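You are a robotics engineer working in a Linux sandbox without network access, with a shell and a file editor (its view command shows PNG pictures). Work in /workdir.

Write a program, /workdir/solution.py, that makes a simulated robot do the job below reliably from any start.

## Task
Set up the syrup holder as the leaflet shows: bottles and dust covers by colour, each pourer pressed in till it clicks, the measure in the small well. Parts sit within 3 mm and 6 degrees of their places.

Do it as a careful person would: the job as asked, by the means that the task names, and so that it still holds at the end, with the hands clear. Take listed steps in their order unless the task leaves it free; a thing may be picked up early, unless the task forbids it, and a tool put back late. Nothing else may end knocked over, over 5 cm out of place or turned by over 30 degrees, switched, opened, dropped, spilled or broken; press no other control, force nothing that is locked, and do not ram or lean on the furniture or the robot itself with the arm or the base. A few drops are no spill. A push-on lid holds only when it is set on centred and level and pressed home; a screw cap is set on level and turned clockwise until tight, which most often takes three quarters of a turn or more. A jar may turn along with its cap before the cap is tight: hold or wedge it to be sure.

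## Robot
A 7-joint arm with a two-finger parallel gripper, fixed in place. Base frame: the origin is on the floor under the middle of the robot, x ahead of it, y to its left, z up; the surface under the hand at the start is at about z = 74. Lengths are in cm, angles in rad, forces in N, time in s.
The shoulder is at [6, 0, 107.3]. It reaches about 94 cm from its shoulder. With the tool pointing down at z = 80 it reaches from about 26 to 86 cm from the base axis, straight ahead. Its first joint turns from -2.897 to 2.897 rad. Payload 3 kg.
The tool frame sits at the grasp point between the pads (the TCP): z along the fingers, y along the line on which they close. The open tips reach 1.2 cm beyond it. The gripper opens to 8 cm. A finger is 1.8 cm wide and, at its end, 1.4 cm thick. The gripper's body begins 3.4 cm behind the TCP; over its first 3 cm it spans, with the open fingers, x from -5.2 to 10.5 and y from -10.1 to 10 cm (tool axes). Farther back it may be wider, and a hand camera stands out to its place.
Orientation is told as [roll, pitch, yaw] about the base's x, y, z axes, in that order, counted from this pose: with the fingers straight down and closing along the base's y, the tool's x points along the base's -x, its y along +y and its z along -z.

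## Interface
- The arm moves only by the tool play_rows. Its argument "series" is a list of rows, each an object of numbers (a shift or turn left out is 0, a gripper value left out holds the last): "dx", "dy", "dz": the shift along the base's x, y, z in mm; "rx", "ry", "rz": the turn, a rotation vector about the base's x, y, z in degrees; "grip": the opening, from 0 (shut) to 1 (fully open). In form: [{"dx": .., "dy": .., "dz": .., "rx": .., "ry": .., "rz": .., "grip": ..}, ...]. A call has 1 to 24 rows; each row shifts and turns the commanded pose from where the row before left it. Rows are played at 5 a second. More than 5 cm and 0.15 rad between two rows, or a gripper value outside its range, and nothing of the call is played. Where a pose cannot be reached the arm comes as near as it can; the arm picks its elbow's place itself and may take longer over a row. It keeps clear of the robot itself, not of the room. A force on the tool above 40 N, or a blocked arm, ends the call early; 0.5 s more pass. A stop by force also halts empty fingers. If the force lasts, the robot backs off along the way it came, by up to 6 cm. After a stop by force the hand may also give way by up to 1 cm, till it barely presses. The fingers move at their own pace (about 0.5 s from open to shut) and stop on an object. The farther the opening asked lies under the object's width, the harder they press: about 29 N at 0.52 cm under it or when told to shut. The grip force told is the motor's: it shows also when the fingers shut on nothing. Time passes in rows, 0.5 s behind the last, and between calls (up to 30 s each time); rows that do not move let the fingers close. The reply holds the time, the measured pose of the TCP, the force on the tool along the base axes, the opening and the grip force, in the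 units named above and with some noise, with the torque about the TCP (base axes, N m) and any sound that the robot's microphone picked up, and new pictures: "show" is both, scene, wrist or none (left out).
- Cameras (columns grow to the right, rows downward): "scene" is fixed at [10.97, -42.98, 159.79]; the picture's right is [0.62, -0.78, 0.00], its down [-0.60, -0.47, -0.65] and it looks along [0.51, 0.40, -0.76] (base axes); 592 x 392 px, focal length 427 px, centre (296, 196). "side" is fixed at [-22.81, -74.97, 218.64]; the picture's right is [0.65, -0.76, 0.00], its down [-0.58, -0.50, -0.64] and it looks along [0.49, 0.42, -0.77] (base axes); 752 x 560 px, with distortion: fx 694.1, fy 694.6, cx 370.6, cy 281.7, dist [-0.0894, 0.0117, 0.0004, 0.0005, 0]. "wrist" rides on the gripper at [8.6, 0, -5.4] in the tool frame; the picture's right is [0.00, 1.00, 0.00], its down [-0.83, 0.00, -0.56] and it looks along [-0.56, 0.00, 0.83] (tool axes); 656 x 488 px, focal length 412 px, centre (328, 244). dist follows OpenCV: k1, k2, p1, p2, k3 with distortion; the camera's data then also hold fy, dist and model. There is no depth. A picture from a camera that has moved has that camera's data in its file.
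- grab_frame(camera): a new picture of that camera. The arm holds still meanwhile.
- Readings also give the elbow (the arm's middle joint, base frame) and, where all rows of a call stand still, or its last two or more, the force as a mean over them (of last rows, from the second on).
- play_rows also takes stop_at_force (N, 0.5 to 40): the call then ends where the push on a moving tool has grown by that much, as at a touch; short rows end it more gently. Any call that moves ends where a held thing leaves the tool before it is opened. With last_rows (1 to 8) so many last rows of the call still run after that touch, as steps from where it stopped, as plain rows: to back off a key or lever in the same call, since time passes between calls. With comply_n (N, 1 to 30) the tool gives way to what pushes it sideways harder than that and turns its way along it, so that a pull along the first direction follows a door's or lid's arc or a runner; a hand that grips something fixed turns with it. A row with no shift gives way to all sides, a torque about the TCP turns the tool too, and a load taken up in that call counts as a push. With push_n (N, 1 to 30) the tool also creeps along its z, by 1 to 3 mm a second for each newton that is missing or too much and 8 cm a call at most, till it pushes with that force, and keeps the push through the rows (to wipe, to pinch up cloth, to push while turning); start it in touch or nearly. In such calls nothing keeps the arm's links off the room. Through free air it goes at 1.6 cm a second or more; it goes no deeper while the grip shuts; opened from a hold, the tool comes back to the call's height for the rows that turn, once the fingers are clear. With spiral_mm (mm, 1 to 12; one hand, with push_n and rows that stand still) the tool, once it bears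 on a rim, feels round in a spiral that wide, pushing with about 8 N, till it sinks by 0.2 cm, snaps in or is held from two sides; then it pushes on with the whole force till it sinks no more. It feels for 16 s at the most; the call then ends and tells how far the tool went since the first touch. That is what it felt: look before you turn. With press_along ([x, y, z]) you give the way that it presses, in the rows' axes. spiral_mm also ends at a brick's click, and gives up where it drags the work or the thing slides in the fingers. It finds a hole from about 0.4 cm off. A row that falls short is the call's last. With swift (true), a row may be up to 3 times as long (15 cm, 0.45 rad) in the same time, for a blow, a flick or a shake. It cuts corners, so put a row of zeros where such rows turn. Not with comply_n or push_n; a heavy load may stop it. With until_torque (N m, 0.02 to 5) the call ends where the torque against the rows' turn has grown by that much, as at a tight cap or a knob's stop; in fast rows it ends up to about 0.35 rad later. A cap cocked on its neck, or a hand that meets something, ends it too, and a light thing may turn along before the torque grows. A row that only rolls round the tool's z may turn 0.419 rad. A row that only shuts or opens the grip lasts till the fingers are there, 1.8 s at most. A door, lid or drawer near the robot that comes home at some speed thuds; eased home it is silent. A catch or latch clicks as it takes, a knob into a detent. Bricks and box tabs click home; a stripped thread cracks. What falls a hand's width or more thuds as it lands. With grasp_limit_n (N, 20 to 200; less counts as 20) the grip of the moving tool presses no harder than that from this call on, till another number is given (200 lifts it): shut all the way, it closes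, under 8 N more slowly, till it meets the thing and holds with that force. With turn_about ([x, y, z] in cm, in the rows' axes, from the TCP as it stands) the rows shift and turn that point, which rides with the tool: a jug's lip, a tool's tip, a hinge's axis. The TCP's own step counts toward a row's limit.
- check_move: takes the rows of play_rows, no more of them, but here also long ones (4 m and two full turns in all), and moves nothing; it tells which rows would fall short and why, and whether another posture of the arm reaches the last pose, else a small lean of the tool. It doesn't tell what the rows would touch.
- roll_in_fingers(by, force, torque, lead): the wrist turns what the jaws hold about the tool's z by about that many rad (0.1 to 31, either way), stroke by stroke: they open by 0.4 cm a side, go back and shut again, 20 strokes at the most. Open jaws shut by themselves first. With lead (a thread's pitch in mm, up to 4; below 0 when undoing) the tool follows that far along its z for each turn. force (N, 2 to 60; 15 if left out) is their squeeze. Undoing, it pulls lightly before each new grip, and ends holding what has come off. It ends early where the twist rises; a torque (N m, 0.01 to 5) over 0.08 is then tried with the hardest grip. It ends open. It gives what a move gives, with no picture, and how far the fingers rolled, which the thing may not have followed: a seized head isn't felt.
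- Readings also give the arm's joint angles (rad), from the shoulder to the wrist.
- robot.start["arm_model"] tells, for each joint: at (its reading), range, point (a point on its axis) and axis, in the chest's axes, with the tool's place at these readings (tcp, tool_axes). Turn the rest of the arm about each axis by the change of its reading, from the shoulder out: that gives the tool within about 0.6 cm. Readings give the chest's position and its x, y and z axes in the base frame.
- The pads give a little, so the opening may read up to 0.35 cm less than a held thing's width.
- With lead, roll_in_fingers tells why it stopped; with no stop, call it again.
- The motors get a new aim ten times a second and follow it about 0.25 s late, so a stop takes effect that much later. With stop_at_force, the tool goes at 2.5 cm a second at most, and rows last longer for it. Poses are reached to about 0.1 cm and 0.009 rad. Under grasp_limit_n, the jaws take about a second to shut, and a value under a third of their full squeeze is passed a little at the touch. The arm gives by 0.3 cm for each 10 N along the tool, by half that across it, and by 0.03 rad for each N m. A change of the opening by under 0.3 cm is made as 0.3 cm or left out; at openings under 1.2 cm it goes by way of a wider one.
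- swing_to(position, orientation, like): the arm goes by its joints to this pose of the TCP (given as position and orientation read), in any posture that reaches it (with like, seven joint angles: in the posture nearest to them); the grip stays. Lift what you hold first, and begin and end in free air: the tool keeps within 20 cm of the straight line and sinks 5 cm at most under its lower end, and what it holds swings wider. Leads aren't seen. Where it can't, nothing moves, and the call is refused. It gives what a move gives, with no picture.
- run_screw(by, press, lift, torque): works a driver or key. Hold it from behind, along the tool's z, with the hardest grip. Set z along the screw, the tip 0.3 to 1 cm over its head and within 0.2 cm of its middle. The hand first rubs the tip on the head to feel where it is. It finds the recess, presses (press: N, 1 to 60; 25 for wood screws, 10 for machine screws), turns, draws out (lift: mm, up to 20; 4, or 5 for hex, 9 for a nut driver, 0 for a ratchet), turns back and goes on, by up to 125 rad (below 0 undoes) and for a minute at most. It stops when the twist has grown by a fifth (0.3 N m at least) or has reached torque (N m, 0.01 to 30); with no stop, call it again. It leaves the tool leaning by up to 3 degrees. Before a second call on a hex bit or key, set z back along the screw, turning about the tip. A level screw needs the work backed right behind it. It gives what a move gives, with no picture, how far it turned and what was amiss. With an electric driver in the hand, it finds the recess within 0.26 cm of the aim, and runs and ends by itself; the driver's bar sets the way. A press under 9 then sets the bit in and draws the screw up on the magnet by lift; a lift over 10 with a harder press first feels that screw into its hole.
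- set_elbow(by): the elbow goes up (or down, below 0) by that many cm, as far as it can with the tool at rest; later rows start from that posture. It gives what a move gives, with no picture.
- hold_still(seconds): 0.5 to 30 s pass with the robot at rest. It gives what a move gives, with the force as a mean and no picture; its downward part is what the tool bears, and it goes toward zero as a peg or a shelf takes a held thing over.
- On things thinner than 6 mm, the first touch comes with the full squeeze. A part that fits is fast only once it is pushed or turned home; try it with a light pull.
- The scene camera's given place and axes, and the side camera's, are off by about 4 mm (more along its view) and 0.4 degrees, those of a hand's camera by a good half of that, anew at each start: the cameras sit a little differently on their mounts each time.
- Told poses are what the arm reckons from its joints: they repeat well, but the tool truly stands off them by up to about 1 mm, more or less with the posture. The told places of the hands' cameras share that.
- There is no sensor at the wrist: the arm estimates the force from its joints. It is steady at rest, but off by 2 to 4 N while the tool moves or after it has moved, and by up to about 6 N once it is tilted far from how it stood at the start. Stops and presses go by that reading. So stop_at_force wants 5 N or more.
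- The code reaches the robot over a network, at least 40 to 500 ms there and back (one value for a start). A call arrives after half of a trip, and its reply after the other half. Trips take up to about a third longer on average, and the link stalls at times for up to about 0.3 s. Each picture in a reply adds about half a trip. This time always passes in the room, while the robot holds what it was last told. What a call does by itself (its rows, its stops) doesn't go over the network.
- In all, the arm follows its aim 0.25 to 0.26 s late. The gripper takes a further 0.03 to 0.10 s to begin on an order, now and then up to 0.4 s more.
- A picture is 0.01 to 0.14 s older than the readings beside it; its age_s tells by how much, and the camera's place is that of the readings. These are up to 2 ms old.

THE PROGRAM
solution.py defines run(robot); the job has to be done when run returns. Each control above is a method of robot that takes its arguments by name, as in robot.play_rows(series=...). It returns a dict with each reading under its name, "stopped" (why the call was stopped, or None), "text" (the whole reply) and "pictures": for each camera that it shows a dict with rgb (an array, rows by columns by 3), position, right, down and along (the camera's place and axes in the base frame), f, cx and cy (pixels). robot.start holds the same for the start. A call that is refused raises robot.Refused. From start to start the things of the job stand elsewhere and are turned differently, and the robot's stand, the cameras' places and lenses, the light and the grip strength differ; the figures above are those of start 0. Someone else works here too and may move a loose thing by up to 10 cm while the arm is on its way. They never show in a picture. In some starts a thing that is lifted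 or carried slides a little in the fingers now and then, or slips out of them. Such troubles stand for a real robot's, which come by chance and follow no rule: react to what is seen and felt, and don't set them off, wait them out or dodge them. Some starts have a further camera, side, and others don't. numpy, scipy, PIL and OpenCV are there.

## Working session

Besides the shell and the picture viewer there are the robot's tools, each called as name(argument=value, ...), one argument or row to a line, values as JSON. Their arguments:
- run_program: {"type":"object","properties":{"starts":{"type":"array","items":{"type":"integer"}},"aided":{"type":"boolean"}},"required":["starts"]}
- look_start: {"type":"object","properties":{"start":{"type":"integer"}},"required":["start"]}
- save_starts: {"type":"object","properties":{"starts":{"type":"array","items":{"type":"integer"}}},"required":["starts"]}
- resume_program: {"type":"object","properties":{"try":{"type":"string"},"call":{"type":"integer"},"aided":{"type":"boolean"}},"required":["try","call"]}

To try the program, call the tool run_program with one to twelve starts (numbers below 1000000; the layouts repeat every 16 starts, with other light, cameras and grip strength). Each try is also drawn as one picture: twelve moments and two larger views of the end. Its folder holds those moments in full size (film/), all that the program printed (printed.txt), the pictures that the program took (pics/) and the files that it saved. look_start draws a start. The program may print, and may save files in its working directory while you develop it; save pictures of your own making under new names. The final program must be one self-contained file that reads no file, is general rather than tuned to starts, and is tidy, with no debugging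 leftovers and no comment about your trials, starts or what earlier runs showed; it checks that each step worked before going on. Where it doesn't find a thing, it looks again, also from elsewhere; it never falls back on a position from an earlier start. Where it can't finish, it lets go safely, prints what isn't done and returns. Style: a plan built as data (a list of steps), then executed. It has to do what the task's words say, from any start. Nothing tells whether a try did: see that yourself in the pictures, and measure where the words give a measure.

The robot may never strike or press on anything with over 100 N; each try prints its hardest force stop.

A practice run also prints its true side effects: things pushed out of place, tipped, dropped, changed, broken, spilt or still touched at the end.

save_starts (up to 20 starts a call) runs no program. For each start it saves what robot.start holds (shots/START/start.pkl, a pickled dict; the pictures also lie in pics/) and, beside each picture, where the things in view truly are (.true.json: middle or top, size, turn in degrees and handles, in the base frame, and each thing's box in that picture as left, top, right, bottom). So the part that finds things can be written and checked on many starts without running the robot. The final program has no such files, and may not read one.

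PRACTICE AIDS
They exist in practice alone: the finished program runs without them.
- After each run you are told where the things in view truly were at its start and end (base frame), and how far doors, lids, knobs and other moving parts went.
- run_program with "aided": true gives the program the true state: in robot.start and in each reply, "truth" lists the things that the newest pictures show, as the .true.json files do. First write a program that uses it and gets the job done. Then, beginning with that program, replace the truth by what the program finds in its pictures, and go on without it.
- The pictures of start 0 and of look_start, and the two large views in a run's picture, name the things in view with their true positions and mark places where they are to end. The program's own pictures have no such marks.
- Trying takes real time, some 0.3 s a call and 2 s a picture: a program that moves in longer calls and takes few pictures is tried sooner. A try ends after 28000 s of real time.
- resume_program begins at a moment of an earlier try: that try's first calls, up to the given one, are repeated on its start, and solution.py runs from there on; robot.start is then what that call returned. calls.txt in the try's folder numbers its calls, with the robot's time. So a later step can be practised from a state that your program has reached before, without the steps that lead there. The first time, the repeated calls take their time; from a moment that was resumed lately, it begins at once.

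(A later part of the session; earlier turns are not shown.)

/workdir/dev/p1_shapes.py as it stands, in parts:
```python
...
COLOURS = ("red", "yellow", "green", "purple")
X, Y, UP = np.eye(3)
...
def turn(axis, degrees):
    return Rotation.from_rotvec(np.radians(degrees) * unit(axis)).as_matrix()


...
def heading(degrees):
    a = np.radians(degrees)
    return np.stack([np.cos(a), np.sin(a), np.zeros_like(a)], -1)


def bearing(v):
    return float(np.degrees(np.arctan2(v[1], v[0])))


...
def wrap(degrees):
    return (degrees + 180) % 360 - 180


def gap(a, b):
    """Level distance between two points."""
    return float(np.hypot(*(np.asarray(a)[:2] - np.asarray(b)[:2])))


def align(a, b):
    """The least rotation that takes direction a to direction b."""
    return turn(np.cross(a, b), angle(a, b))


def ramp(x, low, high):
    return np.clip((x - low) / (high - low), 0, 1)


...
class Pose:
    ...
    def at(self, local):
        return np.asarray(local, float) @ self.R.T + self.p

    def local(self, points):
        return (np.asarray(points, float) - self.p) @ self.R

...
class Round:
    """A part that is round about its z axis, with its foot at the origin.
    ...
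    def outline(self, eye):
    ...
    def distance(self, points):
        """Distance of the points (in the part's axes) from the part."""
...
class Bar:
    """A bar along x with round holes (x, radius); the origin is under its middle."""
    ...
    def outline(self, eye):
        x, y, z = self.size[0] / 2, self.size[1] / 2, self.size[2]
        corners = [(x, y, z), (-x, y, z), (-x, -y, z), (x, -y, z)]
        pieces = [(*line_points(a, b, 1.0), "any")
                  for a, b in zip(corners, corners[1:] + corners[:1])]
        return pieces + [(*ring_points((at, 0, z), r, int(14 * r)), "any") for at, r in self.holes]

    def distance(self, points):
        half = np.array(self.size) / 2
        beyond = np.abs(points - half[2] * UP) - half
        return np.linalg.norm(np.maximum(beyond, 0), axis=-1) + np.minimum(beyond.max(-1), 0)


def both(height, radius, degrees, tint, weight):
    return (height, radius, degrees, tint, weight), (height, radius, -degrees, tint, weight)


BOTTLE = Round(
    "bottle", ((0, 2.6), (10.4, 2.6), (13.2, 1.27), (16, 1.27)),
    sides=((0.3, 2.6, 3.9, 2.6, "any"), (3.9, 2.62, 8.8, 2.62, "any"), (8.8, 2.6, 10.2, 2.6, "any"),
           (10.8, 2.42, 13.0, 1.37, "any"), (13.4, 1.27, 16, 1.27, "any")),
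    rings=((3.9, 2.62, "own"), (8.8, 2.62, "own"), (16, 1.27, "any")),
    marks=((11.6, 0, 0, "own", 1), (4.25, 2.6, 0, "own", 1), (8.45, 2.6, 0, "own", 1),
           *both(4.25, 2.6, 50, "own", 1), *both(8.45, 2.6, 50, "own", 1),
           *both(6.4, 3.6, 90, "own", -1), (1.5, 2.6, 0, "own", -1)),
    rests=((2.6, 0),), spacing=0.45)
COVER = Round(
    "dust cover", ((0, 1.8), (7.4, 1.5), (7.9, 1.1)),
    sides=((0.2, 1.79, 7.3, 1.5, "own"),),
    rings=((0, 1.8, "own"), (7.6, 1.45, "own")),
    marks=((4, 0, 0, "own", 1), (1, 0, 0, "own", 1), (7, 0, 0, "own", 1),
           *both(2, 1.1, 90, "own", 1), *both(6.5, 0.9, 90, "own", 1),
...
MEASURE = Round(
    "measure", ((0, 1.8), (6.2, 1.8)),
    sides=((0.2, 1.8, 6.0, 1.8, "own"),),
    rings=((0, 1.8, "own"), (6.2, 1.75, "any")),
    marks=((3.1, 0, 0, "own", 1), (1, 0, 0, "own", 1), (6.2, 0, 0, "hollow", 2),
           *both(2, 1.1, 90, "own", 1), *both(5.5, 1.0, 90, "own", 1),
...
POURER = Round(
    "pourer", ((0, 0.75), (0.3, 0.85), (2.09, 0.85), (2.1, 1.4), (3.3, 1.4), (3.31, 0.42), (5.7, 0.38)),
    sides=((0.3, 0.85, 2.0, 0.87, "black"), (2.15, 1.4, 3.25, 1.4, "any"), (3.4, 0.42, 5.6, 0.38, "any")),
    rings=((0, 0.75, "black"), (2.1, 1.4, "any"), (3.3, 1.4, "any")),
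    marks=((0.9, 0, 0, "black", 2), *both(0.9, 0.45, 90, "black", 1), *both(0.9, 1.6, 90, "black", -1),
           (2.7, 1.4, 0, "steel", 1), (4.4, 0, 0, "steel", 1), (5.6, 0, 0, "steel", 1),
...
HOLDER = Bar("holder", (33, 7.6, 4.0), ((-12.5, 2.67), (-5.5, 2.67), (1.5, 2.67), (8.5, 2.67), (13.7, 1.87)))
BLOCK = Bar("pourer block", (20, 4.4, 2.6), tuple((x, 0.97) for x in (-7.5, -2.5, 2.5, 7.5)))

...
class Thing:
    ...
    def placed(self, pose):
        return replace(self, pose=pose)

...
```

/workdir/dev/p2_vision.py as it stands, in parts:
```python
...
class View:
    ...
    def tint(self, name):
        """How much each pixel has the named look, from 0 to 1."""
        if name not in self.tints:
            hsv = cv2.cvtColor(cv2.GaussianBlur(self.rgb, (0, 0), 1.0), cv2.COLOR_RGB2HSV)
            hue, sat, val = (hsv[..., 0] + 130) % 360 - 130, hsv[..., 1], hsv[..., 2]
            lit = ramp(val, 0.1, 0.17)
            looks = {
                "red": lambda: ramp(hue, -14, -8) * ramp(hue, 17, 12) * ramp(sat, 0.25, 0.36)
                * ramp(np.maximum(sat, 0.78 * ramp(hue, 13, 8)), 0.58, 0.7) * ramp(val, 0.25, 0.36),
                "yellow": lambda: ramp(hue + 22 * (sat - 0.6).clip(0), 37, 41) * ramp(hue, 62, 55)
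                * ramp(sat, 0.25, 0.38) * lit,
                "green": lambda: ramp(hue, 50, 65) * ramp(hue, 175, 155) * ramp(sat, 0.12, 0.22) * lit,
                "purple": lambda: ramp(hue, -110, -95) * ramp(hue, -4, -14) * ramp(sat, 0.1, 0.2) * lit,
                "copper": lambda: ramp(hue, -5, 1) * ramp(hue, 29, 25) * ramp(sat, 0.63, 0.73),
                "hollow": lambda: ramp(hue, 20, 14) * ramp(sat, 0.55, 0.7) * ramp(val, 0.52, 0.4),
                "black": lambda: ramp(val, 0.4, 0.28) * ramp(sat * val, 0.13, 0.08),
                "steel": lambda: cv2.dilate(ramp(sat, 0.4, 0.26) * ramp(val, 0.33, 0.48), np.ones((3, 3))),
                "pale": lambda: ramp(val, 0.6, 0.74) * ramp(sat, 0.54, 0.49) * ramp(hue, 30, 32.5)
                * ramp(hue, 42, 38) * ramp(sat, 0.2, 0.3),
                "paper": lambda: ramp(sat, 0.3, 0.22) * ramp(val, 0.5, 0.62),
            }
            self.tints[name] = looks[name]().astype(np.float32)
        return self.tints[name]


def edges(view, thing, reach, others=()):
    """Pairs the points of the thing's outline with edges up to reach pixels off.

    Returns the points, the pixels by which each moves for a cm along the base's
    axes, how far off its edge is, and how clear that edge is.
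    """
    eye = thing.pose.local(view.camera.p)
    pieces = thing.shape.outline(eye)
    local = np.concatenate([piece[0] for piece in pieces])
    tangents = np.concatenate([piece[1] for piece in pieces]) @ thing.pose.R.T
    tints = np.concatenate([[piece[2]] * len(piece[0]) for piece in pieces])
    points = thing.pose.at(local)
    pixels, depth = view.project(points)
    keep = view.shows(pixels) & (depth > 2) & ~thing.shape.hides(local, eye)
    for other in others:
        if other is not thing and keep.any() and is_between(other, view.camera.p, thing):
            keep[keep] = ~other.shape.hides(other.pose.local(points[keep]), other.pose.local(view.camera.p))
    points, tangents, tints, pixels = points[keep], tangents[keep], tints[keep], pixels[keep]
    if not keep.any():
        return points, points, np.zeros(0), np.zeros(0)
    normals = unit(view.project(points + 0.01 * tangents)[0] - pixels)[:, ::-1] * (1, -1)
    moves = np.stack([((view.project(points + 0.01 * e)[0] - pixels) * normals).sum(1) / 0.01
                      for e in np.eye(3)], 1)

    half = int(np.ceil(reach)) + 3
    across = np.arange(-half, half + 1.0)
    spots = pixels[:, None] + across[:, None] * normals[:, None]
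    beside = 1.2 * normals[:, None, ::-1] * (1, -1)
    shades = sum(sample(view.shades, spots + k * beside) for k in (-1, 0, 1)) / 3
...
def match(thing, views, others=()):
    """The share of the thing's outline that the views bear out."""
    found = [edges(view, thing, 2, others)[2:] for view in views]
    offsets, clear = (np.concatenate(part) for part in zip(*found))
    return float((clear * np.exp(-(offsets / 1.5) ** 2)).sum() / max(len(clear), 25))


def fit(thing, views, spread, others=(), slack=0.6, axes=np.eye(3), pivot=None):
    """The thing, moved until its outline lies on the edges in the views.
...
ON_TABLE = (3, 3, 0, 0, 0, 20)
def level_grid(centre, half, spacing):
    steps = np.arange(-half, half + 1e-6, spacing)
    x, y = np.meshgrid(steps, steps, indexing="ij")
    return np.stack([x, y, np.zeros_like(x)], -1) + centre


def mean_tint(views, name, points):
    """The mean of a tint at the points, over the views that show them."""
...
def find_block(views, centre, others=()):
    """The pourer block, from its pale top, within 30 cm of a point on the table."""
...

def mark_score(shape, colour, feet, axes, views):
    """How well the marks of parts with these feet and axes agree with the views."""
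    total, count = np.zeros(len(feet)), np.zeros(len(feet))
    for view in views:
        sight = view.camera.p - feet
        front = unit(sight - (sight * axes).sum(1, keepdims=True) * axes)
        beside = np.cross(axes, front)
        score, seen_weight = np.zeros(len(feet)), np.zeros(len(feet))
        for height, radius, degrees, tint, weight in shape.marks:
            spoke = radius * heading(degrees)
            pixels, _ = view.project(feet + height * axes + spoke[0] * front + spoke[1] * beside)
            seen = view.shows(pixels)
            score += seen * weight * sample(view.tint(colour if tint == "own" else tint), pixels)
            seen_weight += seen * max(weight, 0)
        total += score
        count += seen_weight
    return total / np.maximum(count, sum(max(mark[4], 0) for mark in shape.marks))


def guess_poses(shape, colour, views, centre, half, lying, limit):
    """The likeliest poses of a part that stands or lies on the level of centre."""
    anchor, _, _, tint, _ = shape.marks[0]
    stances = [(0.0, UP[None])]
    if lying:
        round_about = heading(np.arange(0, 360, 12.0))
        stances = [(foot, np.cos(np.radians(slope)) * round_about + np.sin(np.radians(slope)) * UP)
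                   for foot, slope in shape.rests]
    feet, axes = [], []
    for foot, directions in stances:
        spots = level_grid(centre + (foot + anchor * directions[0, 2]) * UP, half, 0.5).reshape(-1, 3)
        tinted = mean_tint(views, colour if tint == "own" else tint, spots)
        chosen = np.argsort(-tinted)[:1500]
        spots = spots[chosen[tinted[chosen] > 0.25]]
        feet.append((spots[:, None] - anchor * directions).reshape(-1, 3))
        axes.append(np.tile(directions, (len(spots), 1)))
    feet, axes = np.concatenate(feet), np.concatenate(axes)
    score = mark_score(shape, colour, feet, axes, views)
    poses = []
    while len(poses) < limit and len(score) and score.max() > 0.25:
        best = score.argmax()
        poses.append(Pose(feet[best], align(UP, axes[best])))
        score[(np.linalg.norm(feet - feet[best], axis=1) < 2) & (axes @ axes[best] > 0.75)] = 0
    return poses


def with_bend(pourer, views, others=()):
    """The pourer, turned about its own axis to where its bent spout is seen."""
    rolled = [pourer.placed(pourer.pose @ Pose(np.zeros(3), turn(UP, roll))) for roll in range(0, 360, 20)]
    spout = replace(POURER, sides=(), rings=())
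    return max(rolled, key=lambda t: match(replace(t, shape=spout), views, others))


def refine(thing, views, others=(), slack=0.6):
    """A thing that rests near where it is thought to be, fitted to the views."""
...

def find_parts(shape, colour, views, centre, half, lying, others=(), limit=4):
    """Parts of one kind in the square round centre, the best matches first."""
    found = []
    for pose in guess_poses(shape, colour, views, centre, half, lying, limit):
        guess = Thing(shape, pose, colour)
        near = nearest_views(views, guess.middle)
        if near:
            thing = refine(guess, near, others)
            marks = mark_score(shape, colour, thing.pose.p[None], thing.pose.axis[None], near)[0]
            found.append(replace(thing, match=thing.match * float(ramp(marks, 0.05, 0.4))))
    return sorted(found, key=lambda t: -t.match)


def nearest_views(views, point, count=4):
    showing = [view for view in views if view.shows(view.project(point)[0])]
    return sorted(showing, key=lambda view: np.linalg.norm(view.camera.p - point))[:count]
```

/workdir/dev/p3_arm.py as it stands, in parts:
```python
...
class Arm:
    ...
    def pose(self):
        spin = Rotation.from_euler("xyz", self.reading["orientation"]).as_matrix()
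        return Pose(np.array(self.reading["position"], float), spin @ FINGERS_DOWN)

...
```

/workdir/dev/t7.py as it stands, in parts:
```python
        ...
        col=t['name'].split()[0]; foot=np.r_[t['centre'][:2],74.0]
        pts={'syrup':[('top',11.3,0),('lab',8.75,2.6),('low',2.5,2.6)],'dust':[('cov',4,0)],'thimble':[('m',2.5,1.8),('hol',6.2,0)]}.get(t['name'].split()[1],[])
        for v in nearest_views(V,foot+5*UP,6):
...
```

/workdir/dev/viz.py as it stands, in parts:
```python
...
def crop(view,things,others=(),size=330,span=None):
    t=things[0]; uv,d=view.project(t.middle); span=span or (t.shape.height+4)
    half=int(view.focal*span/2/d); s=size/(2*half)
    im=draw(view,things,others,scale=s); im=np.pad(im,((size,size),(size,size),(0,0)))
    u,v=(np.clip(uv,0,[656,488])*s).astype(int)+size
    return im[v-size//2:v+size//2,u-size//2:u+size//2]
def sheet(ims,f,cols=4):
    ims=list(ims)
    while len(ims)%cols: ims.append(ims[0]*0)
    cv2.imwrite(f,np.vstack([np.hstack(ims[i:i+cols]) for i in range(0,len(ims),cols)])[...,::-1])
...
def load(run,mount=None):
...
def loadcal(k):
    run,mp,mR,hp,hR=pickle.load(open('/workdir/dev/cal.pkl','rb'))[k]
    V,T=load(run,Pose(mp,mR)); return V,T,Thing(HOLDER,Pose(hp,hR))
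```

```bash
cd /workdir; sed -i "s/get(t\['name'\].split()\[1\],\[\])/get((t['name']+' x').split()[1],[])/" dev/t7.py; python3 dev/t7.py
```

```text
('copper', 'hol') 83 h [ 5.  9. 16.] s [0.71 0.88 0.91] v [0.16 0.32 0.49] tint 0.8
('copper', 'm') 72 h [20. 22. 26.] s [0.72 0.81 0.89] v [0.45 0.51 0.57] tint 0.91
('green', 'cov') 82 h [ 89.  97. 105.] s [0.42 0.58 0.6 ] v [0.29 0.37 0.57] tint 1.0
('green', 'lab') 79 h [ 65.  87. 101.] s [0.42 0.49 0.56] v [0.27 0.33 0.4 ] tint 0.93
('green', 'low') 81 h [32. 40. 52.] s [0.3  0.4  0.51] v [0.33 0.36 0.42] tint 0.04
('green', 'top') 82 h [62. 85. 98.] s [0.15 0.31 0.42] v [0.38 0.44 0.62] tint 0.78
('green', 'well') 16 h [ 90.  94. 100.] s [0.27 0.29 0.29] v [0.39 0.42 0.46] tint 1.0
('purple', 'cov') 92 h [-65. -49. -37.] s [0.37 0.49 0.51] v [0.3  0.37 0.56] tint 1.0
('purple', 'lab') 77 h [-46. -32.  -8.] s [0.34 0.44 0.5 ] v [0.26 0.3  0.38] tint 0.88
('purple', 'low') 81 h [11. 17. 24.] s [0.32 0.37 0.5 ] v [0.32 0.37 0.47] tint 0.0
('purple', 'top') 61 h [-69. -57. -44.] s [0.21 0.26 0.29] v [0.44 0.48 0.53] tint 0.98
('purple', 'well') 16 h [-58. -54. -46.] s [0.22 0.22 0.24] v [0.38 0.4  0.45] tint 1.0
('red', 'cov') 90 h [4. 5. 7.] s [0.65 0.82 0.85] v [0.46 0.6  0.76] tint 1.0
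('red', 'lab') 78 h [ 4.  6. 10.] s [0.66 0.77 0.82] v [0.45 0.52 0.59] tint 0.93
('red', 'low') 80 h [14. 17. 25.] s [0.45 0.49 0.54] v [0.39 0.44 0.49] tint 0.0
('red', 'top') 58 h [ 7.  9. 13.] s [0.27 0.44 0.5 ] v [0.51 0.57 0.7 ] tint 0.36
('red', 'well') 16 h [6. 6. 8.] s [0.48 0.49 0.5 ] v [0.54 0.56 0.61] tint 1.0
('yellow', 'cov') 93 h [39. 42. 46.] s [0.76 0.91 0.92] v [0.55 0.63 0.83] tint 1.0
('yellow', 'lab') 83 h [35. 38. 40.] s [0.7  0.81 0.88] v [0.5  0.56 0.62] tint 0.81
('yellow', 'low') 86 h [30. 32. 34.] s [0.54 0.6  0.63] v [0.39 0.46 0.53] tint 0.0
('yellow', 'top') 78 h [45. 47. 48.] s [0.57 0.65 0.7 ] v [0.69 0.74 0.78] tint 0.99
('yellow', 'well') 16 h [40. 41. 42.] s [0.53 0.54 0.54] v [0.63 0.66 0.72] tint 0.96
('z', 'table') 1506 h [20. 29. 33.] s [0.47 0.6  0.66] v [0.38 0.59 0.73] tint 0.0
```

```bash
cd /workdir; python3 - <<'E'
s=open('dev/p1_shapes.py').read()
a=s.index('BOTTLE = Round('); b=s.index('COVER = Round(')
s=s[:a]+'''BOTTLE = Round(
    "bottle", ((0, 2.6), (10.4, 2.6), (13.2, 1.27), (16, 1.27)),
    sides=((0.5, 2.6, 4.4, 2.6, "any"), (4.5, 2.62, 9.0, 2.62, "any"), (9.1, 2.6, 10.3, 2.6, "any"),
           (10.8, 2.42, 13.0, 1.37, "any"), (13.4, 1.27, 16, 1.27, "any")),
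    rings=((4.5, 2.62, "any"), (5.0, 2.62, "any"), (8.5, 2.62, "any"), (9.0, 2.62, "any"), (16, 1.27, "any")),
    marks=((11.3, 0, 0, "own", 3), (4.75, 2.6, 0, "own", 1), (8.75, 2.6, 0, "own", 1),
           *both(4.75, 2.6, 45, "own", 0.5), *both(8.75, 2.6, 45, "own", 0.5),
           *both(6.7, 3.6, 90, "own", -1), *both(11.3, 3.4, 90, "own", -1), (1.5, 2.6, 0, "own", -1)),
    rests=((2.6, 0),), spacing=0.45)
'''+s[b:]
s=s.replace('''BLOCK = Bar(''','''LEAFLET = Bar("leaflet", (42, 29.7, 0.4))
BLOCK = Bar(''')
open('dev/p1_shapes.py','w').write(s)
s=open('dev/p2_vision.py').read()
a=s.index('''                "red": lambda'''); b=s.index('''                "yellow": lambda''')
s=s[:a]+'''                "red": lambda: ramp(hue, -14, -8) * ramp(hue, 15, 11) * ramp(sat, 0.18, 0.27)
                * ramp(val, 0.3, 0.42),
'''+s[b:]
a=s.index('def guess_poses'); b=s.index('def with_bend')
s=s[:a]+'''def guess_poses(shape, colour, views, ground, lying, limit):
    """The likeliest poses of a part that stands or lies over these points of the table."""
    anchor, _, _, tint, _ = shape.marks[0]
    stances = [(0.0, UP[None])]
    if lying:
        round_about = heading(np.arange(0, 360, 12.0))
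        stances = [(foot, np.cos(np.radians(slope)) * round_about + np.sin(np.radians(slope)) * UP)
                   for foot, slope in shape.rests]
    feet, axes = [], []
    for foot, directions in stances:
        spots = ground + (foot + anchor * directions[0, 2]) * UP
        tinted = mean_tint(views, colour if tint == "own" else tint, spots)
        chosen = np.argsort(-tinted)[:600 if lying else 3000]
        spots = spots[chosen[tinted[chosen] > 0.2]]
        feet.append((spots[:, None] - anchor * directions).reshape(-1, 3))
        axes.append(np.tile(directions, (len(spots), 1)))
    feet, axes = np.concatenate(feet), np.concatenate(axes)
    score = mark_score(shape, colour, feet, axes, views)
    poses = []
    while len(poses) < limit and len(score) and score.max() > 0.2:
        best = score.argmax()
        poses.append(Pose(feet[best], align(UP, axes[best])))
        score[(np.linalg.norm(feet - feet[best], axis=1) < 2) & (axes @ axes[best] > 0.75)] = 0
    return poses


'''+s[b:]
s=s.replace("def find_parts(shape, colour, views, centre, half, lying,","def find_parts(shape, colour, views, ground, lying,").replace("guess_poses(shape, colour, views, centre, half, lying, limit):\n        guess","guess_poses(shape, colour, views, ground, lying, limit):\n        guess").replace("in the square round centre","over these points of the table")
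s=s.replace('''def mark_score(''','''def find_leaflet(views, holder):
    """The leaflet, from its white face, which leans back behind the holder."""
    def standing(x, y, yaw):
        foot = holder.pose @ Pose(np.array([x, y, 0.0]), turn(UP, yaw) @ turn(X, 63))
        return foot @ Pose(LEAFLET.size[1] / 2 * Y - LEAFLET.height * UP)

    spots = level_grid(LEAFLET.height * UP, 24, 2.0).reshape(-1, 3)
    away = LEAFLET.distance(spots)
    face, rim = spots[away <= 0], spots[(away > 0.5) & (away < 3.5) & (spots[:, 1] > -LEAFLET.size[1] / 2)]
    poses = [standing(*place) for place in product(range(-21, 22, 3), range(8, 29, 2), range(-20, 21, 10))]
    inside, outside = (mean_tint(views, "paper", np.array([pose.at(part) for pose in poses])).mean(1)
                       for part in (face, rim))
    return fit(Thing(LEAFLET, poses[np.argmax(inside - outside)]), views, ON_TABLE, slack=3)


def mark_score(''')
open('dev/p2_vision.py','w').write(s)
E
cat > dev/t1.py <<'E'
import sys
for f in ('p1_shapes.py','p2_vision.py','viz.py'): exec(open('/workdir/dev/'+f).read())
for k in map(int,sys.argv[1:]) if sys.argv[1:] else range(16):
    V,T,H=loadcal(k); t1=time.time()
    H=H.placed(Pose(np.r_[H.pose.p[:2],74],H.pose.R))
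    g=level_grid(np.zeros(3),50,0.5).reshape(-1,3); ground=H.pose.at(g[(g[:,1]>-38)&(g[:,1]<30)])
    B=find_block(V,H.pose.at([0,-8,0]),[H]); L=find_leaflet(V,H)
    out=[f'{k} B{B.match:.2f} L{L.match:.2f}',str(H.pose.local(L.pose.at([0,-14.85,0]))[:2].round(1)),str(round(wrap(bearing(L.pose.R[:,0])-bearing(H.pose.R[:,0]))))]
    for shape,key,cols in ((BOTTLE,'syrup',COLOURS),(COVER,'dust',COLOURS),(MEASURE,'thimble',['copper'])):
        out.append('|')
        for c in cols:
            F=find_parts(shape,c,V,ground,False,[H,B,L])
            tc=[t['centre'] for t in T if t['name'].startswith(c+' '+key)][0]
            good=[f for f in F if gap(f.middle,tc)<1]; bad=[f for f in F if gap(f.middle,tc)>=1]
            out.append((f'{good[0].match*100:.0f}/{gap(good[0].middle,tc)*10:.0f}' if good else 'MISS')+(f'(x{bad[0].match*100:.0f})' if bad and bad[0].match>0.12 else ''))
    print(' '.join(out),round(time.time()-t1,1))
E
python3 dev/t1.py
```

```text
0 B0.84 L0.69 [ 0.2 14.8] -2 | 63/2(x20) 58/1(x15) 59/1(x16) 62/1(x13) | 53/1(x21) 69/0 71/0 71/1(x17) | 54/1(x45) 4.4
1 B0.67 L0.71 [-5.6 15.4] 0 | 58/1(x21) 49/1(x17) 26/10(x15) 56/1(x19) | 54/0 61/0 57/1 69/1(x15) | 39/1(x33) 4.1
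2 B0.89 L0.68 [-0. 16.] 0 | 62/2(x18) 61/2(x26) 72/2(x15) 64/2(x17) | 57/2(x18) 66/2(x13) 66/1 54/1(x16) | 56/1(x44) 4.0
3 B0.62 L0.62 [-7.9 13.1] 1 | 56/1(x20) 55/1(x23) 18/10(x16) 56/1(x15) | 58/0(x16) 53/0(x19) 63/0 59/1(x15) | 47/1(x39) 4.1
4 B0.83 L0.62 [-5.4 11.2] -13 | 64/1(x16) 60/0(x23) 61/0 56/1(x14) | 62/1(x20) 73/0(x14) 66/1(x14) 59/0 | 51/1(x42) 4.1
5 B0.78 L0.72 [ 3.7 14.3] 2 | 67/2(x16) 61/1(x18) 60/2(x12) 61/0(x18) | 62/0(x21) 63/1 68/1 54/1(x13) | 54/1(x45) 4.1
6 B0.82 L0.57 [-0.7  9. ] -4 | 58/1(x16) 54/2(x14) 55/2(x15) 63/4(x17) | 71/2(x16) 59/2(x15) 71/2(x15) 54/1(x15) | 44/5(x40) 4.3
7 B0.80 L0.61 [-3.7 15.2] -1 | 57/1(x16) 56/1(x17) 52/1(x14) 61/0(x16) | 50/0(x15) 68/0(x12) 65/1 59/0(x13) | 39/2(x40) 4.1
8 B0.69 L0.70 [-0.7 14.7] -2 | 54/1(x16) 53/0(x18) 48/0(x19) 59/1(x16) | 61/0(x16) 63/1(x12) 60/1(x17) 60/0(x14) | 43/1(x36) 4.2
9 B0.81 L0.76 [-0.  15.9] 0 | 67/1(x23) 64/1(x22) 60/1(x16) 62/1(x21) | 64/0(x16) 65/1(x20) 70/1(x17) 58/1(x13) | 57/1(x50) 4.1
10 B0.77 L0.65 [ 4.9 16.6] 0 | 61/2(x21) 63/1(x24) 60/1(x13) 56/1(x20) | 72/1(x14) 70/0(x19) 59/1(x18) 67/1(x17) | 46/1(x46) 4.0
11 B0.73 L0.59 [ 2.6 16.4] 0 | 59/1(x17) 55/1(x14) 47/0 52/1(x14) | 61/1 64/1(x13) 62/0(x15) 54/0(x13) | 34/2(x30) 4.1
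12 B0.76 L0.66 [-2.6 11.8] 0 | 60/2(x18) 60/1(x18) 23/7(x17) 64/2(x20) | 51/1(x15) 64/1(x15) 66/2(x14) 67/1(x14) | 49/1(x42) 4.1
13 B0.87 L0.73 [ 0.3 15.2] -1 | 69/0(x14) 57/0(x20) 62/0 66/1(x14) | 53/1(x17) 73/0 72/1 76/0(x13) | 52/1(x44) 4.1
14 B0.82 L0.63 [-0.4 15.2] 1 | 62/1(x19) 63/1(x21) 64/1(x13) 60/1(x20) | 61/1(x13) 68/0(x18) 65/1(x13) 55/0(x15) | 40/1(x43) 4.3
15 B0.66 L0.60 [-1.7  9.2] 0 | 55/2(x16) 51/1(x14) 50/0 58/2(x18) | 60/1 59/0(x13) 54/1 53/1 | 38/2(x34) 4.0
```

```bash
cd /workdir; python3 - <<'E'
s=open('dev/p2_vision.py').read()
s=s.replace('''        if near:
            thing = refine(guess, near, others)
''','''        if near and all(other.distance(guess.middle) > 0.2 for other in others):
            thing = max((refine(guess, near, others, slack) for slack in (0.6, 1.5)), key=lambda t: t.match)
''')
open('dev/p2_vision.py','w').write(s)
s=open('dev/t1.py').read()
s=s.replace("(x{bad[0].match*100:.0f})' if bad and bad[0].match>0.12","(x{bad[0].match*100:.0f} {H.pose.local(bad[0].pose.p)[:2].round()})' if bad and bad[0].match>0.24")
open('dev/t1.py','w').write(s)
E
python3 dev/t1.py | cut -d'|' -f2-
```

```text
 64/2 58/1 59/1 62/1 | 53/1 69/0 71/0 72/1 | 54/1(x45 [ 10. -11.]) 5.7
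 58/1 49/1 27/3 56/1 | 54/0 62/0 57/1 70/1 | 40/2(x36 [ 20. -14.]) 5.6
 62/2 61/2(x27 [-40.  -3.]) 72/2 64/2 | 57/2 66/2 66/1 54/1 | 57/1(x44 [ 16. -21.]) 5.5
 56/1 55/1 50/0 56/1 | 58/0 54/0 63/0 59/0 | 47/2(x40 [ 20. -11.]) 6.6
 64/1 60/0 61/0 56/1 | 62/1 73/0 66/1 59/0 | 51/1(x42 [ 17. -27.]) 6.0
 67/2 61/1 60/2 61/0 | 62/0 64/1 68/1 56/1 | 54/1(x45 [ 14. -25.]) 5.8
 58/1(x24 [28. 13.]) 54/2 55/2 64/4 | 71/2 59/2 71/2 54/1 | 44/5(x40 [ 10. -25.]) 6.2
 57/1 56/1 52/1 61/0 | 50/0 68/0 65/1 59/0 | 39/2(x43 [ 17. -14.]) 5.9
 54/1 53/0 48/0 59/1 | 61/0 64/1 61/1 60/0 | 43/1(x36 [ 13. -22.]) 5.6
 67/1 64/1 60/1 62/1 | 64/0 65/1 70/1 58/1 | 57/1(x50 [ 22. -16.]) 6.0
 61/2(x25 [27.  7.]) 63/1(x26 [-20.  11.]) 60/1 56/1 | 72/1 70/0 59/1 67/1 | 46/1(x46 [ 26. -10.]) 6.2
 59/1 55/1 47/0 52/1 | 61/1 65/1 62/0 54/0 | 38/4(x35 [  4. -27.]) 5.7
 60/2 60/1 55/1 64/2 | 51/1 64/1 66/2 67/1 | 54/1(x42 [ 16. -11.]) 5.9
 69/0 57/0 62/0 66/1 | 53/1 73/0 72/1 76/0 | 52/1(x44 [ 16. -11.]) 5.6
 62/1 63/1 64/1 60/1 | 61/1 68/0 65/1 55/0 | 42/1(x43 [22. -4.]) 5.7
 55/2 51/1 50/0 58/2 | 60/1 59/0 54/1 53/1 | 39/1(x34 [20. -9.]) 5.4
```

```bash
cd /workdir; sed -i 's/"copper": lambda: ramp(hue, -5, 1) \* ramp(hue, 29, 25)/"copper": lambda: ramp(hue, 10, 15) * ramp(hue, 29.5, 26)/' dev/p2_vision.py; cat > dev/t5.py <<'E'
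for f in ('p1_shapes.py','p2_vision.py','viz.py'): exec(open('/workdir/dev/'+f).read())
ims=[]
for k,key,sh in ((1,'green syrup',BOTTLE),(6,'copper',MEASURE),(11,'copper',MEASURE),(7,'copper',MEASURE),(9,'copper',MEASURE),(15,'copper',MEASURE)):
    V,T,H=loadcal(k)
    for t in T:
        if t['name'].startswith(key) and ('thimble' in t['name'] or 'syrup' in t['name']):
            c=Thing(sh,Pose(np.r_[t['centre'][:2],74.0]),t['name'].split()[0])
            vs=nearest_views(V,c.middle,4); vs+=vs[:1]*(4-len(vs))
            for v in vs: ims.append(crop(v,[c],size=200,span=17 if sh is BOTTLE else 9))
sheet(ims,'v/a.png',8)
E
python3 dev/t5.py
```

```text
(no output)
```

View /workdir/v/a.png

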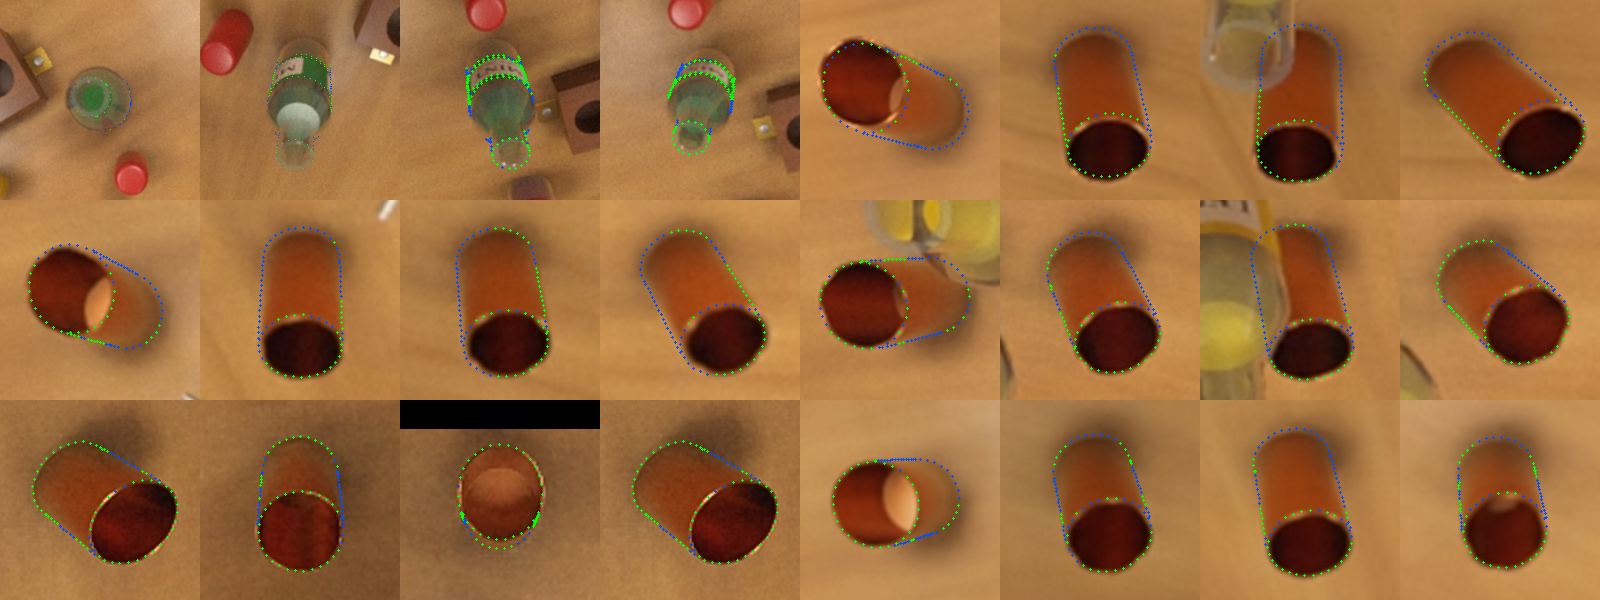

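```bash
cd /workdir; python3 - <<'E'
s=open('dev/p1_shapes.py').read()
s=s.replace('''    sides=((0.2, 1.8, 6.0, 1.8, "own"),),
    rings=((0, 1.8, "own"), (6.2, 1.75, "any")),''','''    sides=((0.2, 1.8, 6.0, 1.8, "any"),),
    rings=((0, 1.8, "any"), (6.2, 1.66, "any")),''')
open('dev/p1_shapes.py','w').write(s)
E
cat > dev/t8.py <<'E'
import sys
for f in ('p1_shapes.py','p2_vision.py','viz.py'): exec(open('/workdir/dev/'+f).read())
ims=[];W={}
for k in map(int,sys.argv[1:]) if sys.argv[1:] else range(16):
    V,T,H=loadcal(k); t1=time.time()
    H=H.placed(Pose(np.r_[H.pose.p[:2],74],H.pose.R))
    g=level_grid(np.zeros(3),50,0.5).reshape(-1,3); ground=H.pose.at(g[(g[:,1]>-38)&(g[:,1]<30)])
    B=find_block(V,H.pose.at([0,-8,0]),[H]); L=find_leaflet(V,H); O=[H,B,L]
    for shape,key,cols in ((BOTTLE,'syrup',COLOURS),(COVER,'dust',COLOURS),(MEASURE,'thimble',['copper'])):
        for c in cols:
            tc=[t['centre'] for t in T if t['name'].startswith(c+' '+key)][0]
            O.append(Thing(shape,Pose(np.r_[tc[:2],74.0]),c))
    Fm=find_parts(MEASURE,'copper',V,ground,False,O[:-1])
    tp=[t for t in T if t['name']=='steel pourer']
    up=[]
    for x,_ in BLOCK.holes:
        g=Thing(POURER,Pose(B.pose.at([x,0,0.5]))); f=refine(g,nearest_views(V,g.middle),O,0.3); up.append(f)
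    F=find_parts(POURER,'',V,ground,True,O,14)
    def d(f):
        t=min(tp,key=lambda t:gap(f.pose.at(3.8*UP),t['centre'])); e=gap(f.pose.at(3.8*UP),t['centre'])
        return f"{f.match*100:.0f}/{e*10:.0f}/{f.tilt:.0f}:{t['tilt']}" if e<1.5 else f"x{f.match*100:.0f}"
    print(k,'M',[round(f.match,2) for f in Fm[:2]],'up',' '.join(d(f) for f in up),'|',' '.join(d(f) for f in F[:7]),round(time.time()-t1,1))
    good=[f for f in up+F if d(f)[0]!='x']; keep=[]
    for f in good:
        if all(gap(f.middle,o.middle)>1.5 for o in keep): keep.append(f)
    W[k]=[(t.shape.name,t.colour,t.pose.p,t.pose.R) for t in O+keep]
    for f in keep:
        if k%4==1: ims+=[crop(v,[f],O,size=200,span=10) for v in nearest_views(V,f.middle,2)]
sheet(ims,'v/a.png',8); pickle.dump(W,open('dev/worlds.pkl','wb'))
E
python3 dev/t8.py
```

```text
Traceback (most recent call last):
  File "/workdir/dev/t8.py", line 17, in <module>
    g=Thing(POURER,Pose(B.pose.at([x,0,0.5]))); f=refine(g,nearest_views(V,g.middle),O,0.3); up.append(f)
                                                  ~~~~~~^^^^^^^^^^^^^^^^^^^^^^^^^^^^^^^^^^^
  File "<string>", line 345, in refine
  File "<string>", line 330, in with_bend
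  File "<string>", line 330, in <lambda>
  File "<string>", line 143, in match
  File "<string>", line 87, in edges
ValueError: need at least one array to concatenate
```

View /workdir/v/a.png

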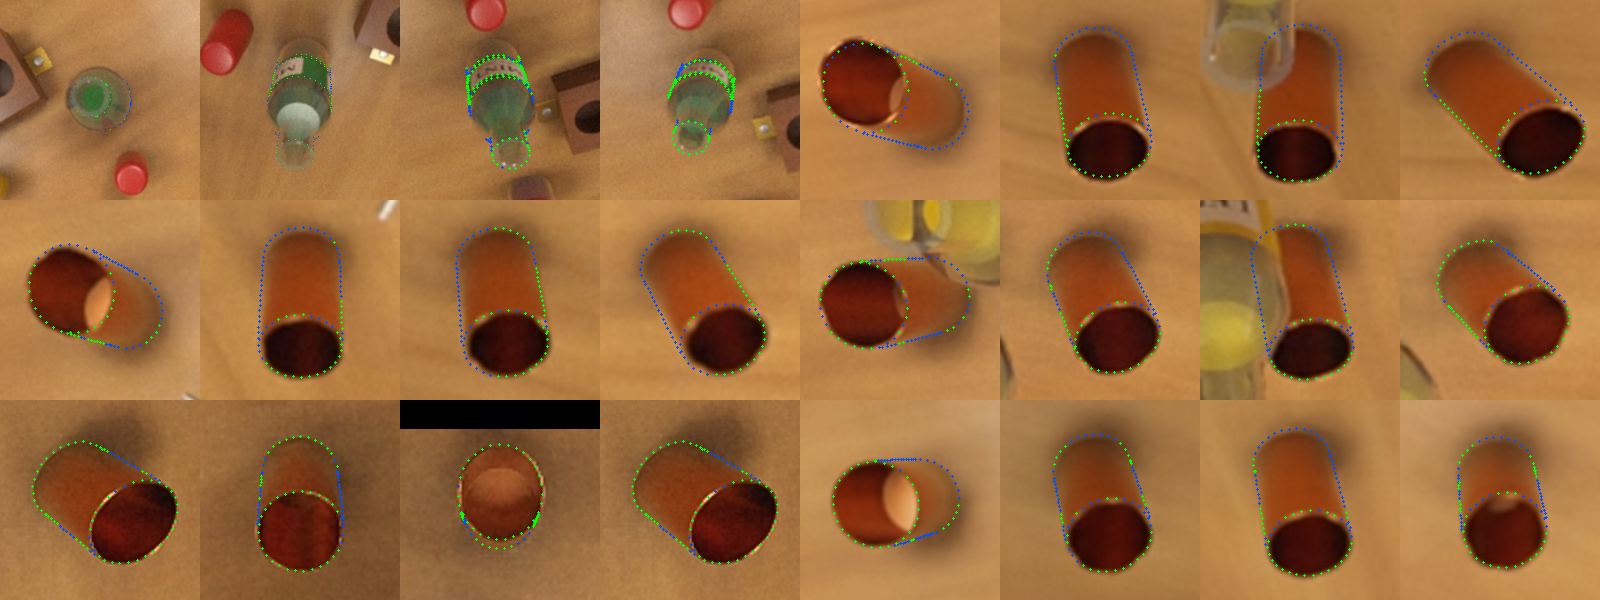

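```bash
cd /workdir; python3 - <<'E'
s=open('dev/p2_vision.py').read()
s=s.replace('''    pieces = thing.shape.outline(eye)
''','''    pieces = thing.shape.outline(eye)
    nothing = np.zeros((0, 3)), np.zeros((0, 3)), np.zeros(0), np.zeros(0)
    if not pieces:
        return nothing
''').replace("        return points, points, np.zeros(0), np.zeros(0)\n","        return nothing\n")
open('dev/p2_vision.py','w').write(s)
E
python3 dev/t8.py
```

```text
0 M [0.63, 0.63] up x12 x13 x11 x12 | 56/1/69:72 55/0/88:92 46/2/87:92 41/0/87:92 x28 x25 x23 8.3
1 M [0.57, 0.57] up x10 x11 52/1/0:0 x10 | 48/0/66:72 42/3/94:92 40/1/86:92 x24 x24 x21 x20 7.3
2 M [0.68, 0.23] up x9 x11 x12 x14 | 56/2/89:92 56/2/87:92 53/1/87:92 53/3/88:92 x32 x27 x26 7.4
3 M [0.59, 0.59] up x11 59/1/0:0 59/1/0:0 x10 | 48/3/83:92 44/3/95:92 25/13/77:92 x19 x19 x18 x18 8.2
4 M [0.58, 0.56] up x10 x11 x10 x10 | 52/1/87:92 51/1/86:92 50/1/87:92 46/1/88:92 x26 x22 x22 7.5
5 M [0.66, 0.66] up x9 x11 61/1/0:0 x11 | 55/1/89:92 52/1/87:92 49/2/89:92 x26 25/11/93:92 x25 x23 8.0
6 M [0.57, 0.57] up x8 x11 x10 x15 | 52/1/87:92 51/2/87:92 50/2/85:92 49/2/86:92 x23 x23 x20 7.7
7 M [0.57, 0.57] up x9 x10 x9 x9 | 51/1/86:92 47/1/86:92 46/2/88:92 42/2/87:92 x26 x22 x22 8.4
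8 M [0.59, 0.58] up x9 x11 53/0/0:0 x9 | 50/0/86:92 47/1/86:92 44/1/85:92 x21 x20 x18 x18 7.5
9 M [0.65, 0.65] up x13 x11 61/0/0:0 x10 | 55/1/88:92 54/1/69:73 50/0/88:92 x29 x26 x24 x22 7.8
10 M [0.68, 0.68] up 59/1/0:0 x11 x10 x10 | 55/1/68:72 53/2/86:92 48/1/84:92 x27 x24 x24 24/13/87:92 8.0
11 M [0.47, 0.46] up x8 x10 x9 x11 | 50/1/68:72 48/1/85:92 47/0/86:92 45/2/82:92 x25 21/7/92:92 x20 8.1
12 M [0.6, 0.29] up x13 65/1/0:0 x10 x11 | 54/1/89:92 52/1/88:92 47/2/86:92 x24 x24 x24 x20 8.5
13 M [0.67, 0.67] up x8 x10 x10 x10 | 55/0/88:92 52/2/86:92 50/1/87:92 48/2/87:92 x34 x29 25/8/77:92 8.5
14 M [0.6, 0.59] up x10 x11 x10 x11 | 49/2/86:92 49/1/83:92 44/1/88:92 44/1/84:92 x30 x22 x20 7.7
15 M [0.52, 0.52] up x9 58/0/0:0 x8 x17 | 45/1/87:92 44/0/85:92 41/1/88:92 x20 x20 x20 x16 8.5
```

View /workdir/v/a.png

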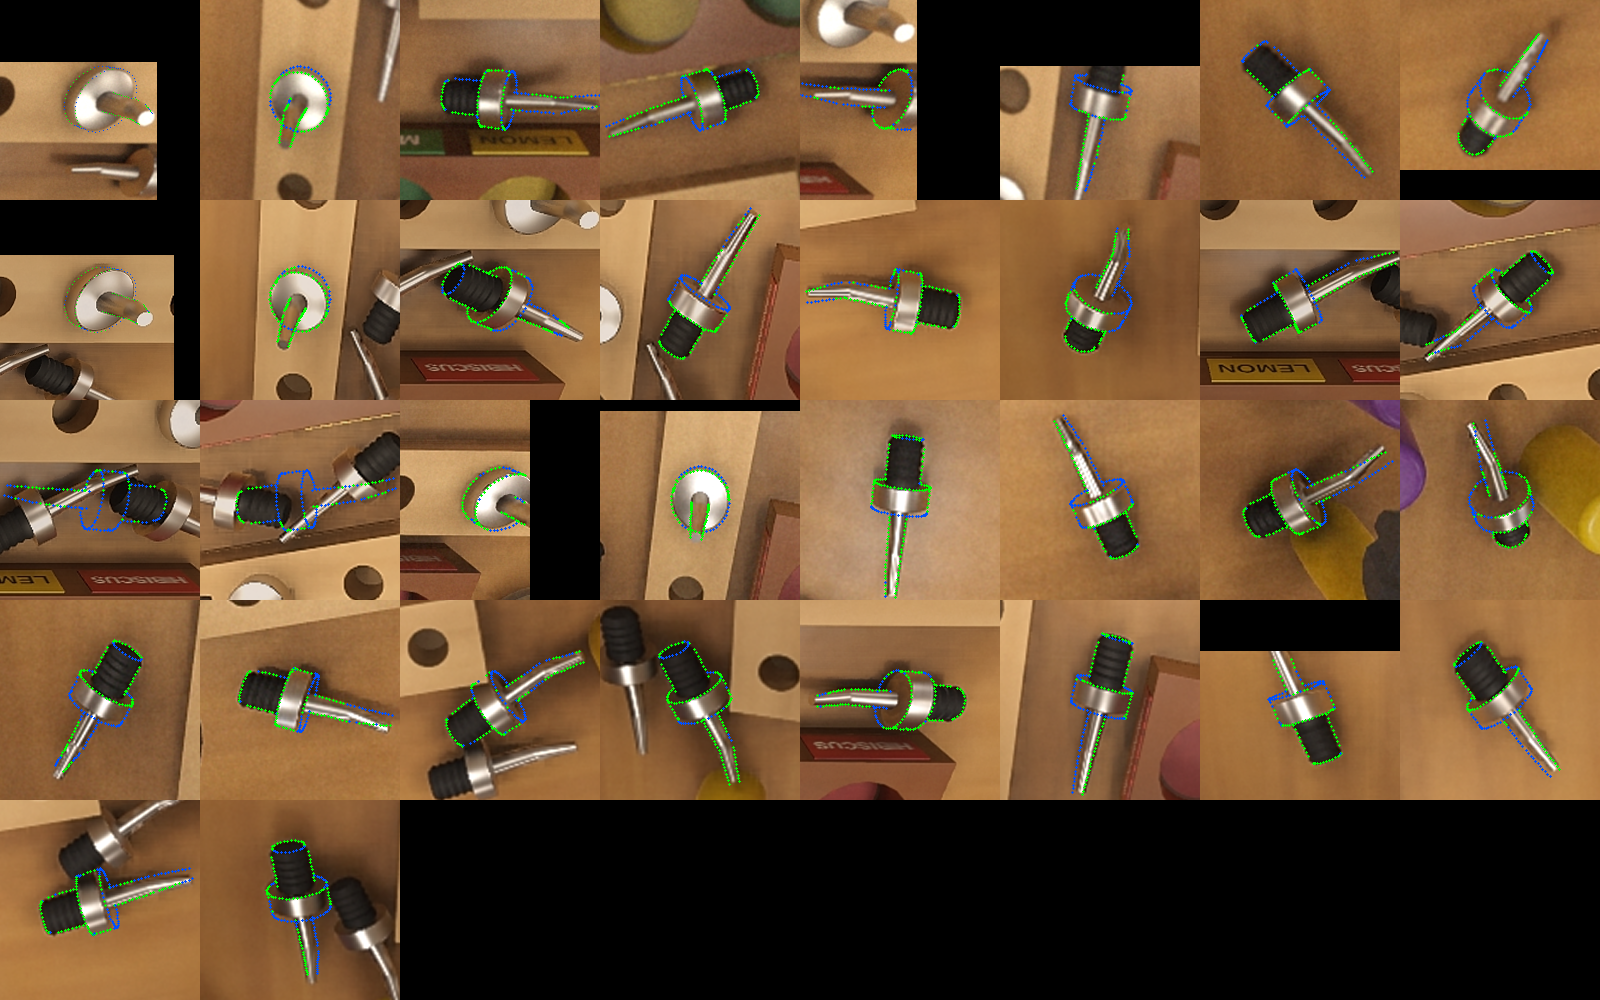

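```bash
cd /workdir; for r in 003 006 007; do ls runs/${r}_start1/*.pkl | wc -l; done; python3 -c "
for f in ('p1_shapes.py','p2_vision.py','viz.py'): exec(open('/workdir/dev/'+f).read())
for r in ('003','006','007'):
  V,T=load(f'runs/{r}_start1')
  print(r,[(i,*v.camera.p.round().astype(int).tolist()) for i,v in enumerate(V)])
"
```

```text
12
22
11
003 [(0, 49, 5, 104), (1, 69, 15, 99), (2, 69, -5, 99), (3, 59, 5, 104), (4, 43, 12, 95), (5, 36, 8, 89), (6, 39, 1, 89), (7, 60, 10, 95), (8, 41, 5, 110), (9, 41, 5, 110)]
006 [(0, 52, 29, 106), (1, 52, 29, 94), (2, 58, 5, 99), (3, 58, 5, 94), (4, 58, 5, 109), (5, 41, 13, 90), (6, 41, 13, 84), (7, 41, 13, 104), (8, 43, 30, 93), (9, 51, 30, 89), (10, 51, 30, 86), (11, 51, 30, 86), (12, 52, 30, 86), (13, 46, 30, 88), (14, 37, -3, 96), (15, 37, -3, 85), (16, 52, 30, 108), (17, 52, 30, 105), (18, 52, 30, 114)]
007 [(0, 52, 30, 101), (1, 52, 30, 111), (2, 51, -22, 94), (3, 51, -22, 94), (4, 51, -22, 96), (5, 51, -22, 98), (6, 51, -22, 98), (7, 51, -22, 106), (8, 58, -2, 100), (9, 58, -2, 95), (10, 58, -2, 109)]
```

```bash
cd /workdir; cat > dev/t9.py <<'E'
for f in ('p1_shapes.py','p2_vision.py','viz.py'): exec(open('/workdir/dev/'+f).read())
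W=pickle.load(open('dev/worlds.pkl','rb')); SH={s.name:s for s in (BOTTLE,COVER,MEASURE,POURER,HOLDER,BLOCK,LEAFLET)}
inst=[]
for k in range(16):
    V,T,H=loadcal(k); O=[Thing(SH[n],Pose(p,R),c) for n,c,p,R in W[k]]
    P=[t for t in O if t.shape is POURER][:4]
    for t in P:
        vs=nearest_views(V,t.middle,4); m=match(t,vs,O)
        if m>0.47: inst.append([t,vs,[o for o in O if o is not t and gap(o.middle,t.middle)<20]])
print(len(inst))
P=dict(h0=0,r0=.75,ra=.85,rb=.87,hc=2.1,ht=3.05,rc=1.4,rs=.38,rk=.36,hk=5.7,tx=.75,th=7.55,rt=.25,hs=3.5)
def mk(P):
    g=type('o',(),P)
    return replace(POURER,profile=((g.h0,g.r0),(g.h0+.3,g.ra),(g.hc-.01,g.rb),(g.hc,g.rc),(g.ht,g.rc),(g.ht+.25,g.rs),(g.hk,g.rk)),
      sides=((g.h0+.3,g.ra,g.hc-.1,g.rb,'black'),(g.hc+.05,g.rc,g.ht-.05,g.rc,'any'),(g.hs,g.rs,g.hk-.1,g.rk,'any')),
      rings=((g.h0,g.r0,'black'),(g.hc,g.rc,'any'),(g.ht,g.rc,'any')),bend=((0,0,g.hk),(g.tx,0,g.th),g.rk,g.rt))
def obj(sh): return np.mean([match(replace(t,shape=sh),vs[:3]) for t,vs,O in inst])
for it in range(4):
    sh=mk(P)
    for i in inst:
        t=replace(i[0],shape=sh); i[0]=fit(t,i[1],(1,1,1,10,10,30),i[2],0.25,t.pose.R)
    for k,d in (('ht',.06),('rc',.03),('h0',.06),('r0',.04),('ra',.03),('rb',.03),('rs',.03),('rk',.03),('rt',.03),('hk',.2),('tx',.08)):
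        vals=[obj(mk({**P,k:P[k]+s*d})) for s in (-1,0,1)]
        c=vals[0]-2*vals[1]+vals[2]
        P[k]+=d*float(np.clip((vals[0]-vals[2])/(2*c),-1.5,1.5) if c<0 else np.sign(vals[2]-vals[0]))
    print(round(obj(mk(P)),3),{k:round(v,2) for k,v in P.items()})
for lo,hi in ((0,20),(60,80),(80,100)):
    a=np.array([(t.tilt,t.pose.p[2],t.pose.at(2.6*UP)[2],t.pose.R[2,0]) for t,_,_ in inst if lo<=t.tilt<hi]); print(len(a),np.median(a,0),a.std(0))
sheet([crop(v,[t],O,size=260,span=9.5) for t,vs,O in inst[::4] for v in vs[:1]][:12],'v/a.png',6)
E
python3 dev/t9.py
```

```text
46
0.593 {'h0': 0.03, 'r0': 0.69, 'ra': 0.8, 'rb': 0.82, 'hc': 2.1, 'ht': 3.08, 'rc': 1.37, 'rs': 0.42, 'rk': 0.32, 'hk': 5.55, 'tx': 0.73, 'th': 7.55, 'rt': 0.22, 'hs': 3.5}
0.623 {'h0': 0.03, 'r0': 0.66, 'ra': 0.82, 'rb': 0.8, 'hc': 2.1, 'ht': 3.1, 'rc': 1.36, 'rs': 0.41, 'rk': 0.31, 'hk': 5.49, 'tx': 0.73, 'th': 7.55, 'rt': 0.2, 'hs': 3.5}
0.63 {'h0': 0.04, 'r0': 0.62, 'ra': 0.82, 'rb': 0.8, 'hc': 2.1, 'ht': 3.11, 'rc': 1.35, 'rs': 0.42, 'rk': 0.29, 'hk': 5.43, 'tx': 0.73, 'th': 7.55, 'rt': 0.19, 'hs': 3.5}
0.636 {'h0': 0.03, 'r0': 0.61, 'ra': 0.82, 'rb': 0.8, 'hc': 2.1, 'ht': 3.12, 'rc': 1.35, 'rs': 0.42, 'rk': 0.29, 'hk': 5.31, 'tx': 0.73, 'th': 7.55, 'rt': 0.17, 'hs': 3.5}
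9 [ 2.17 74.5  77.1   0.02] [0.47 0.05 0.05 0.01]
4 [71.63 74.7  75.55  0.94] [1.25 0.07 0.06 0.82]
33 [90.46 75.44 75.44  0.95] [1.1  0.07 0.06 0.91]
```

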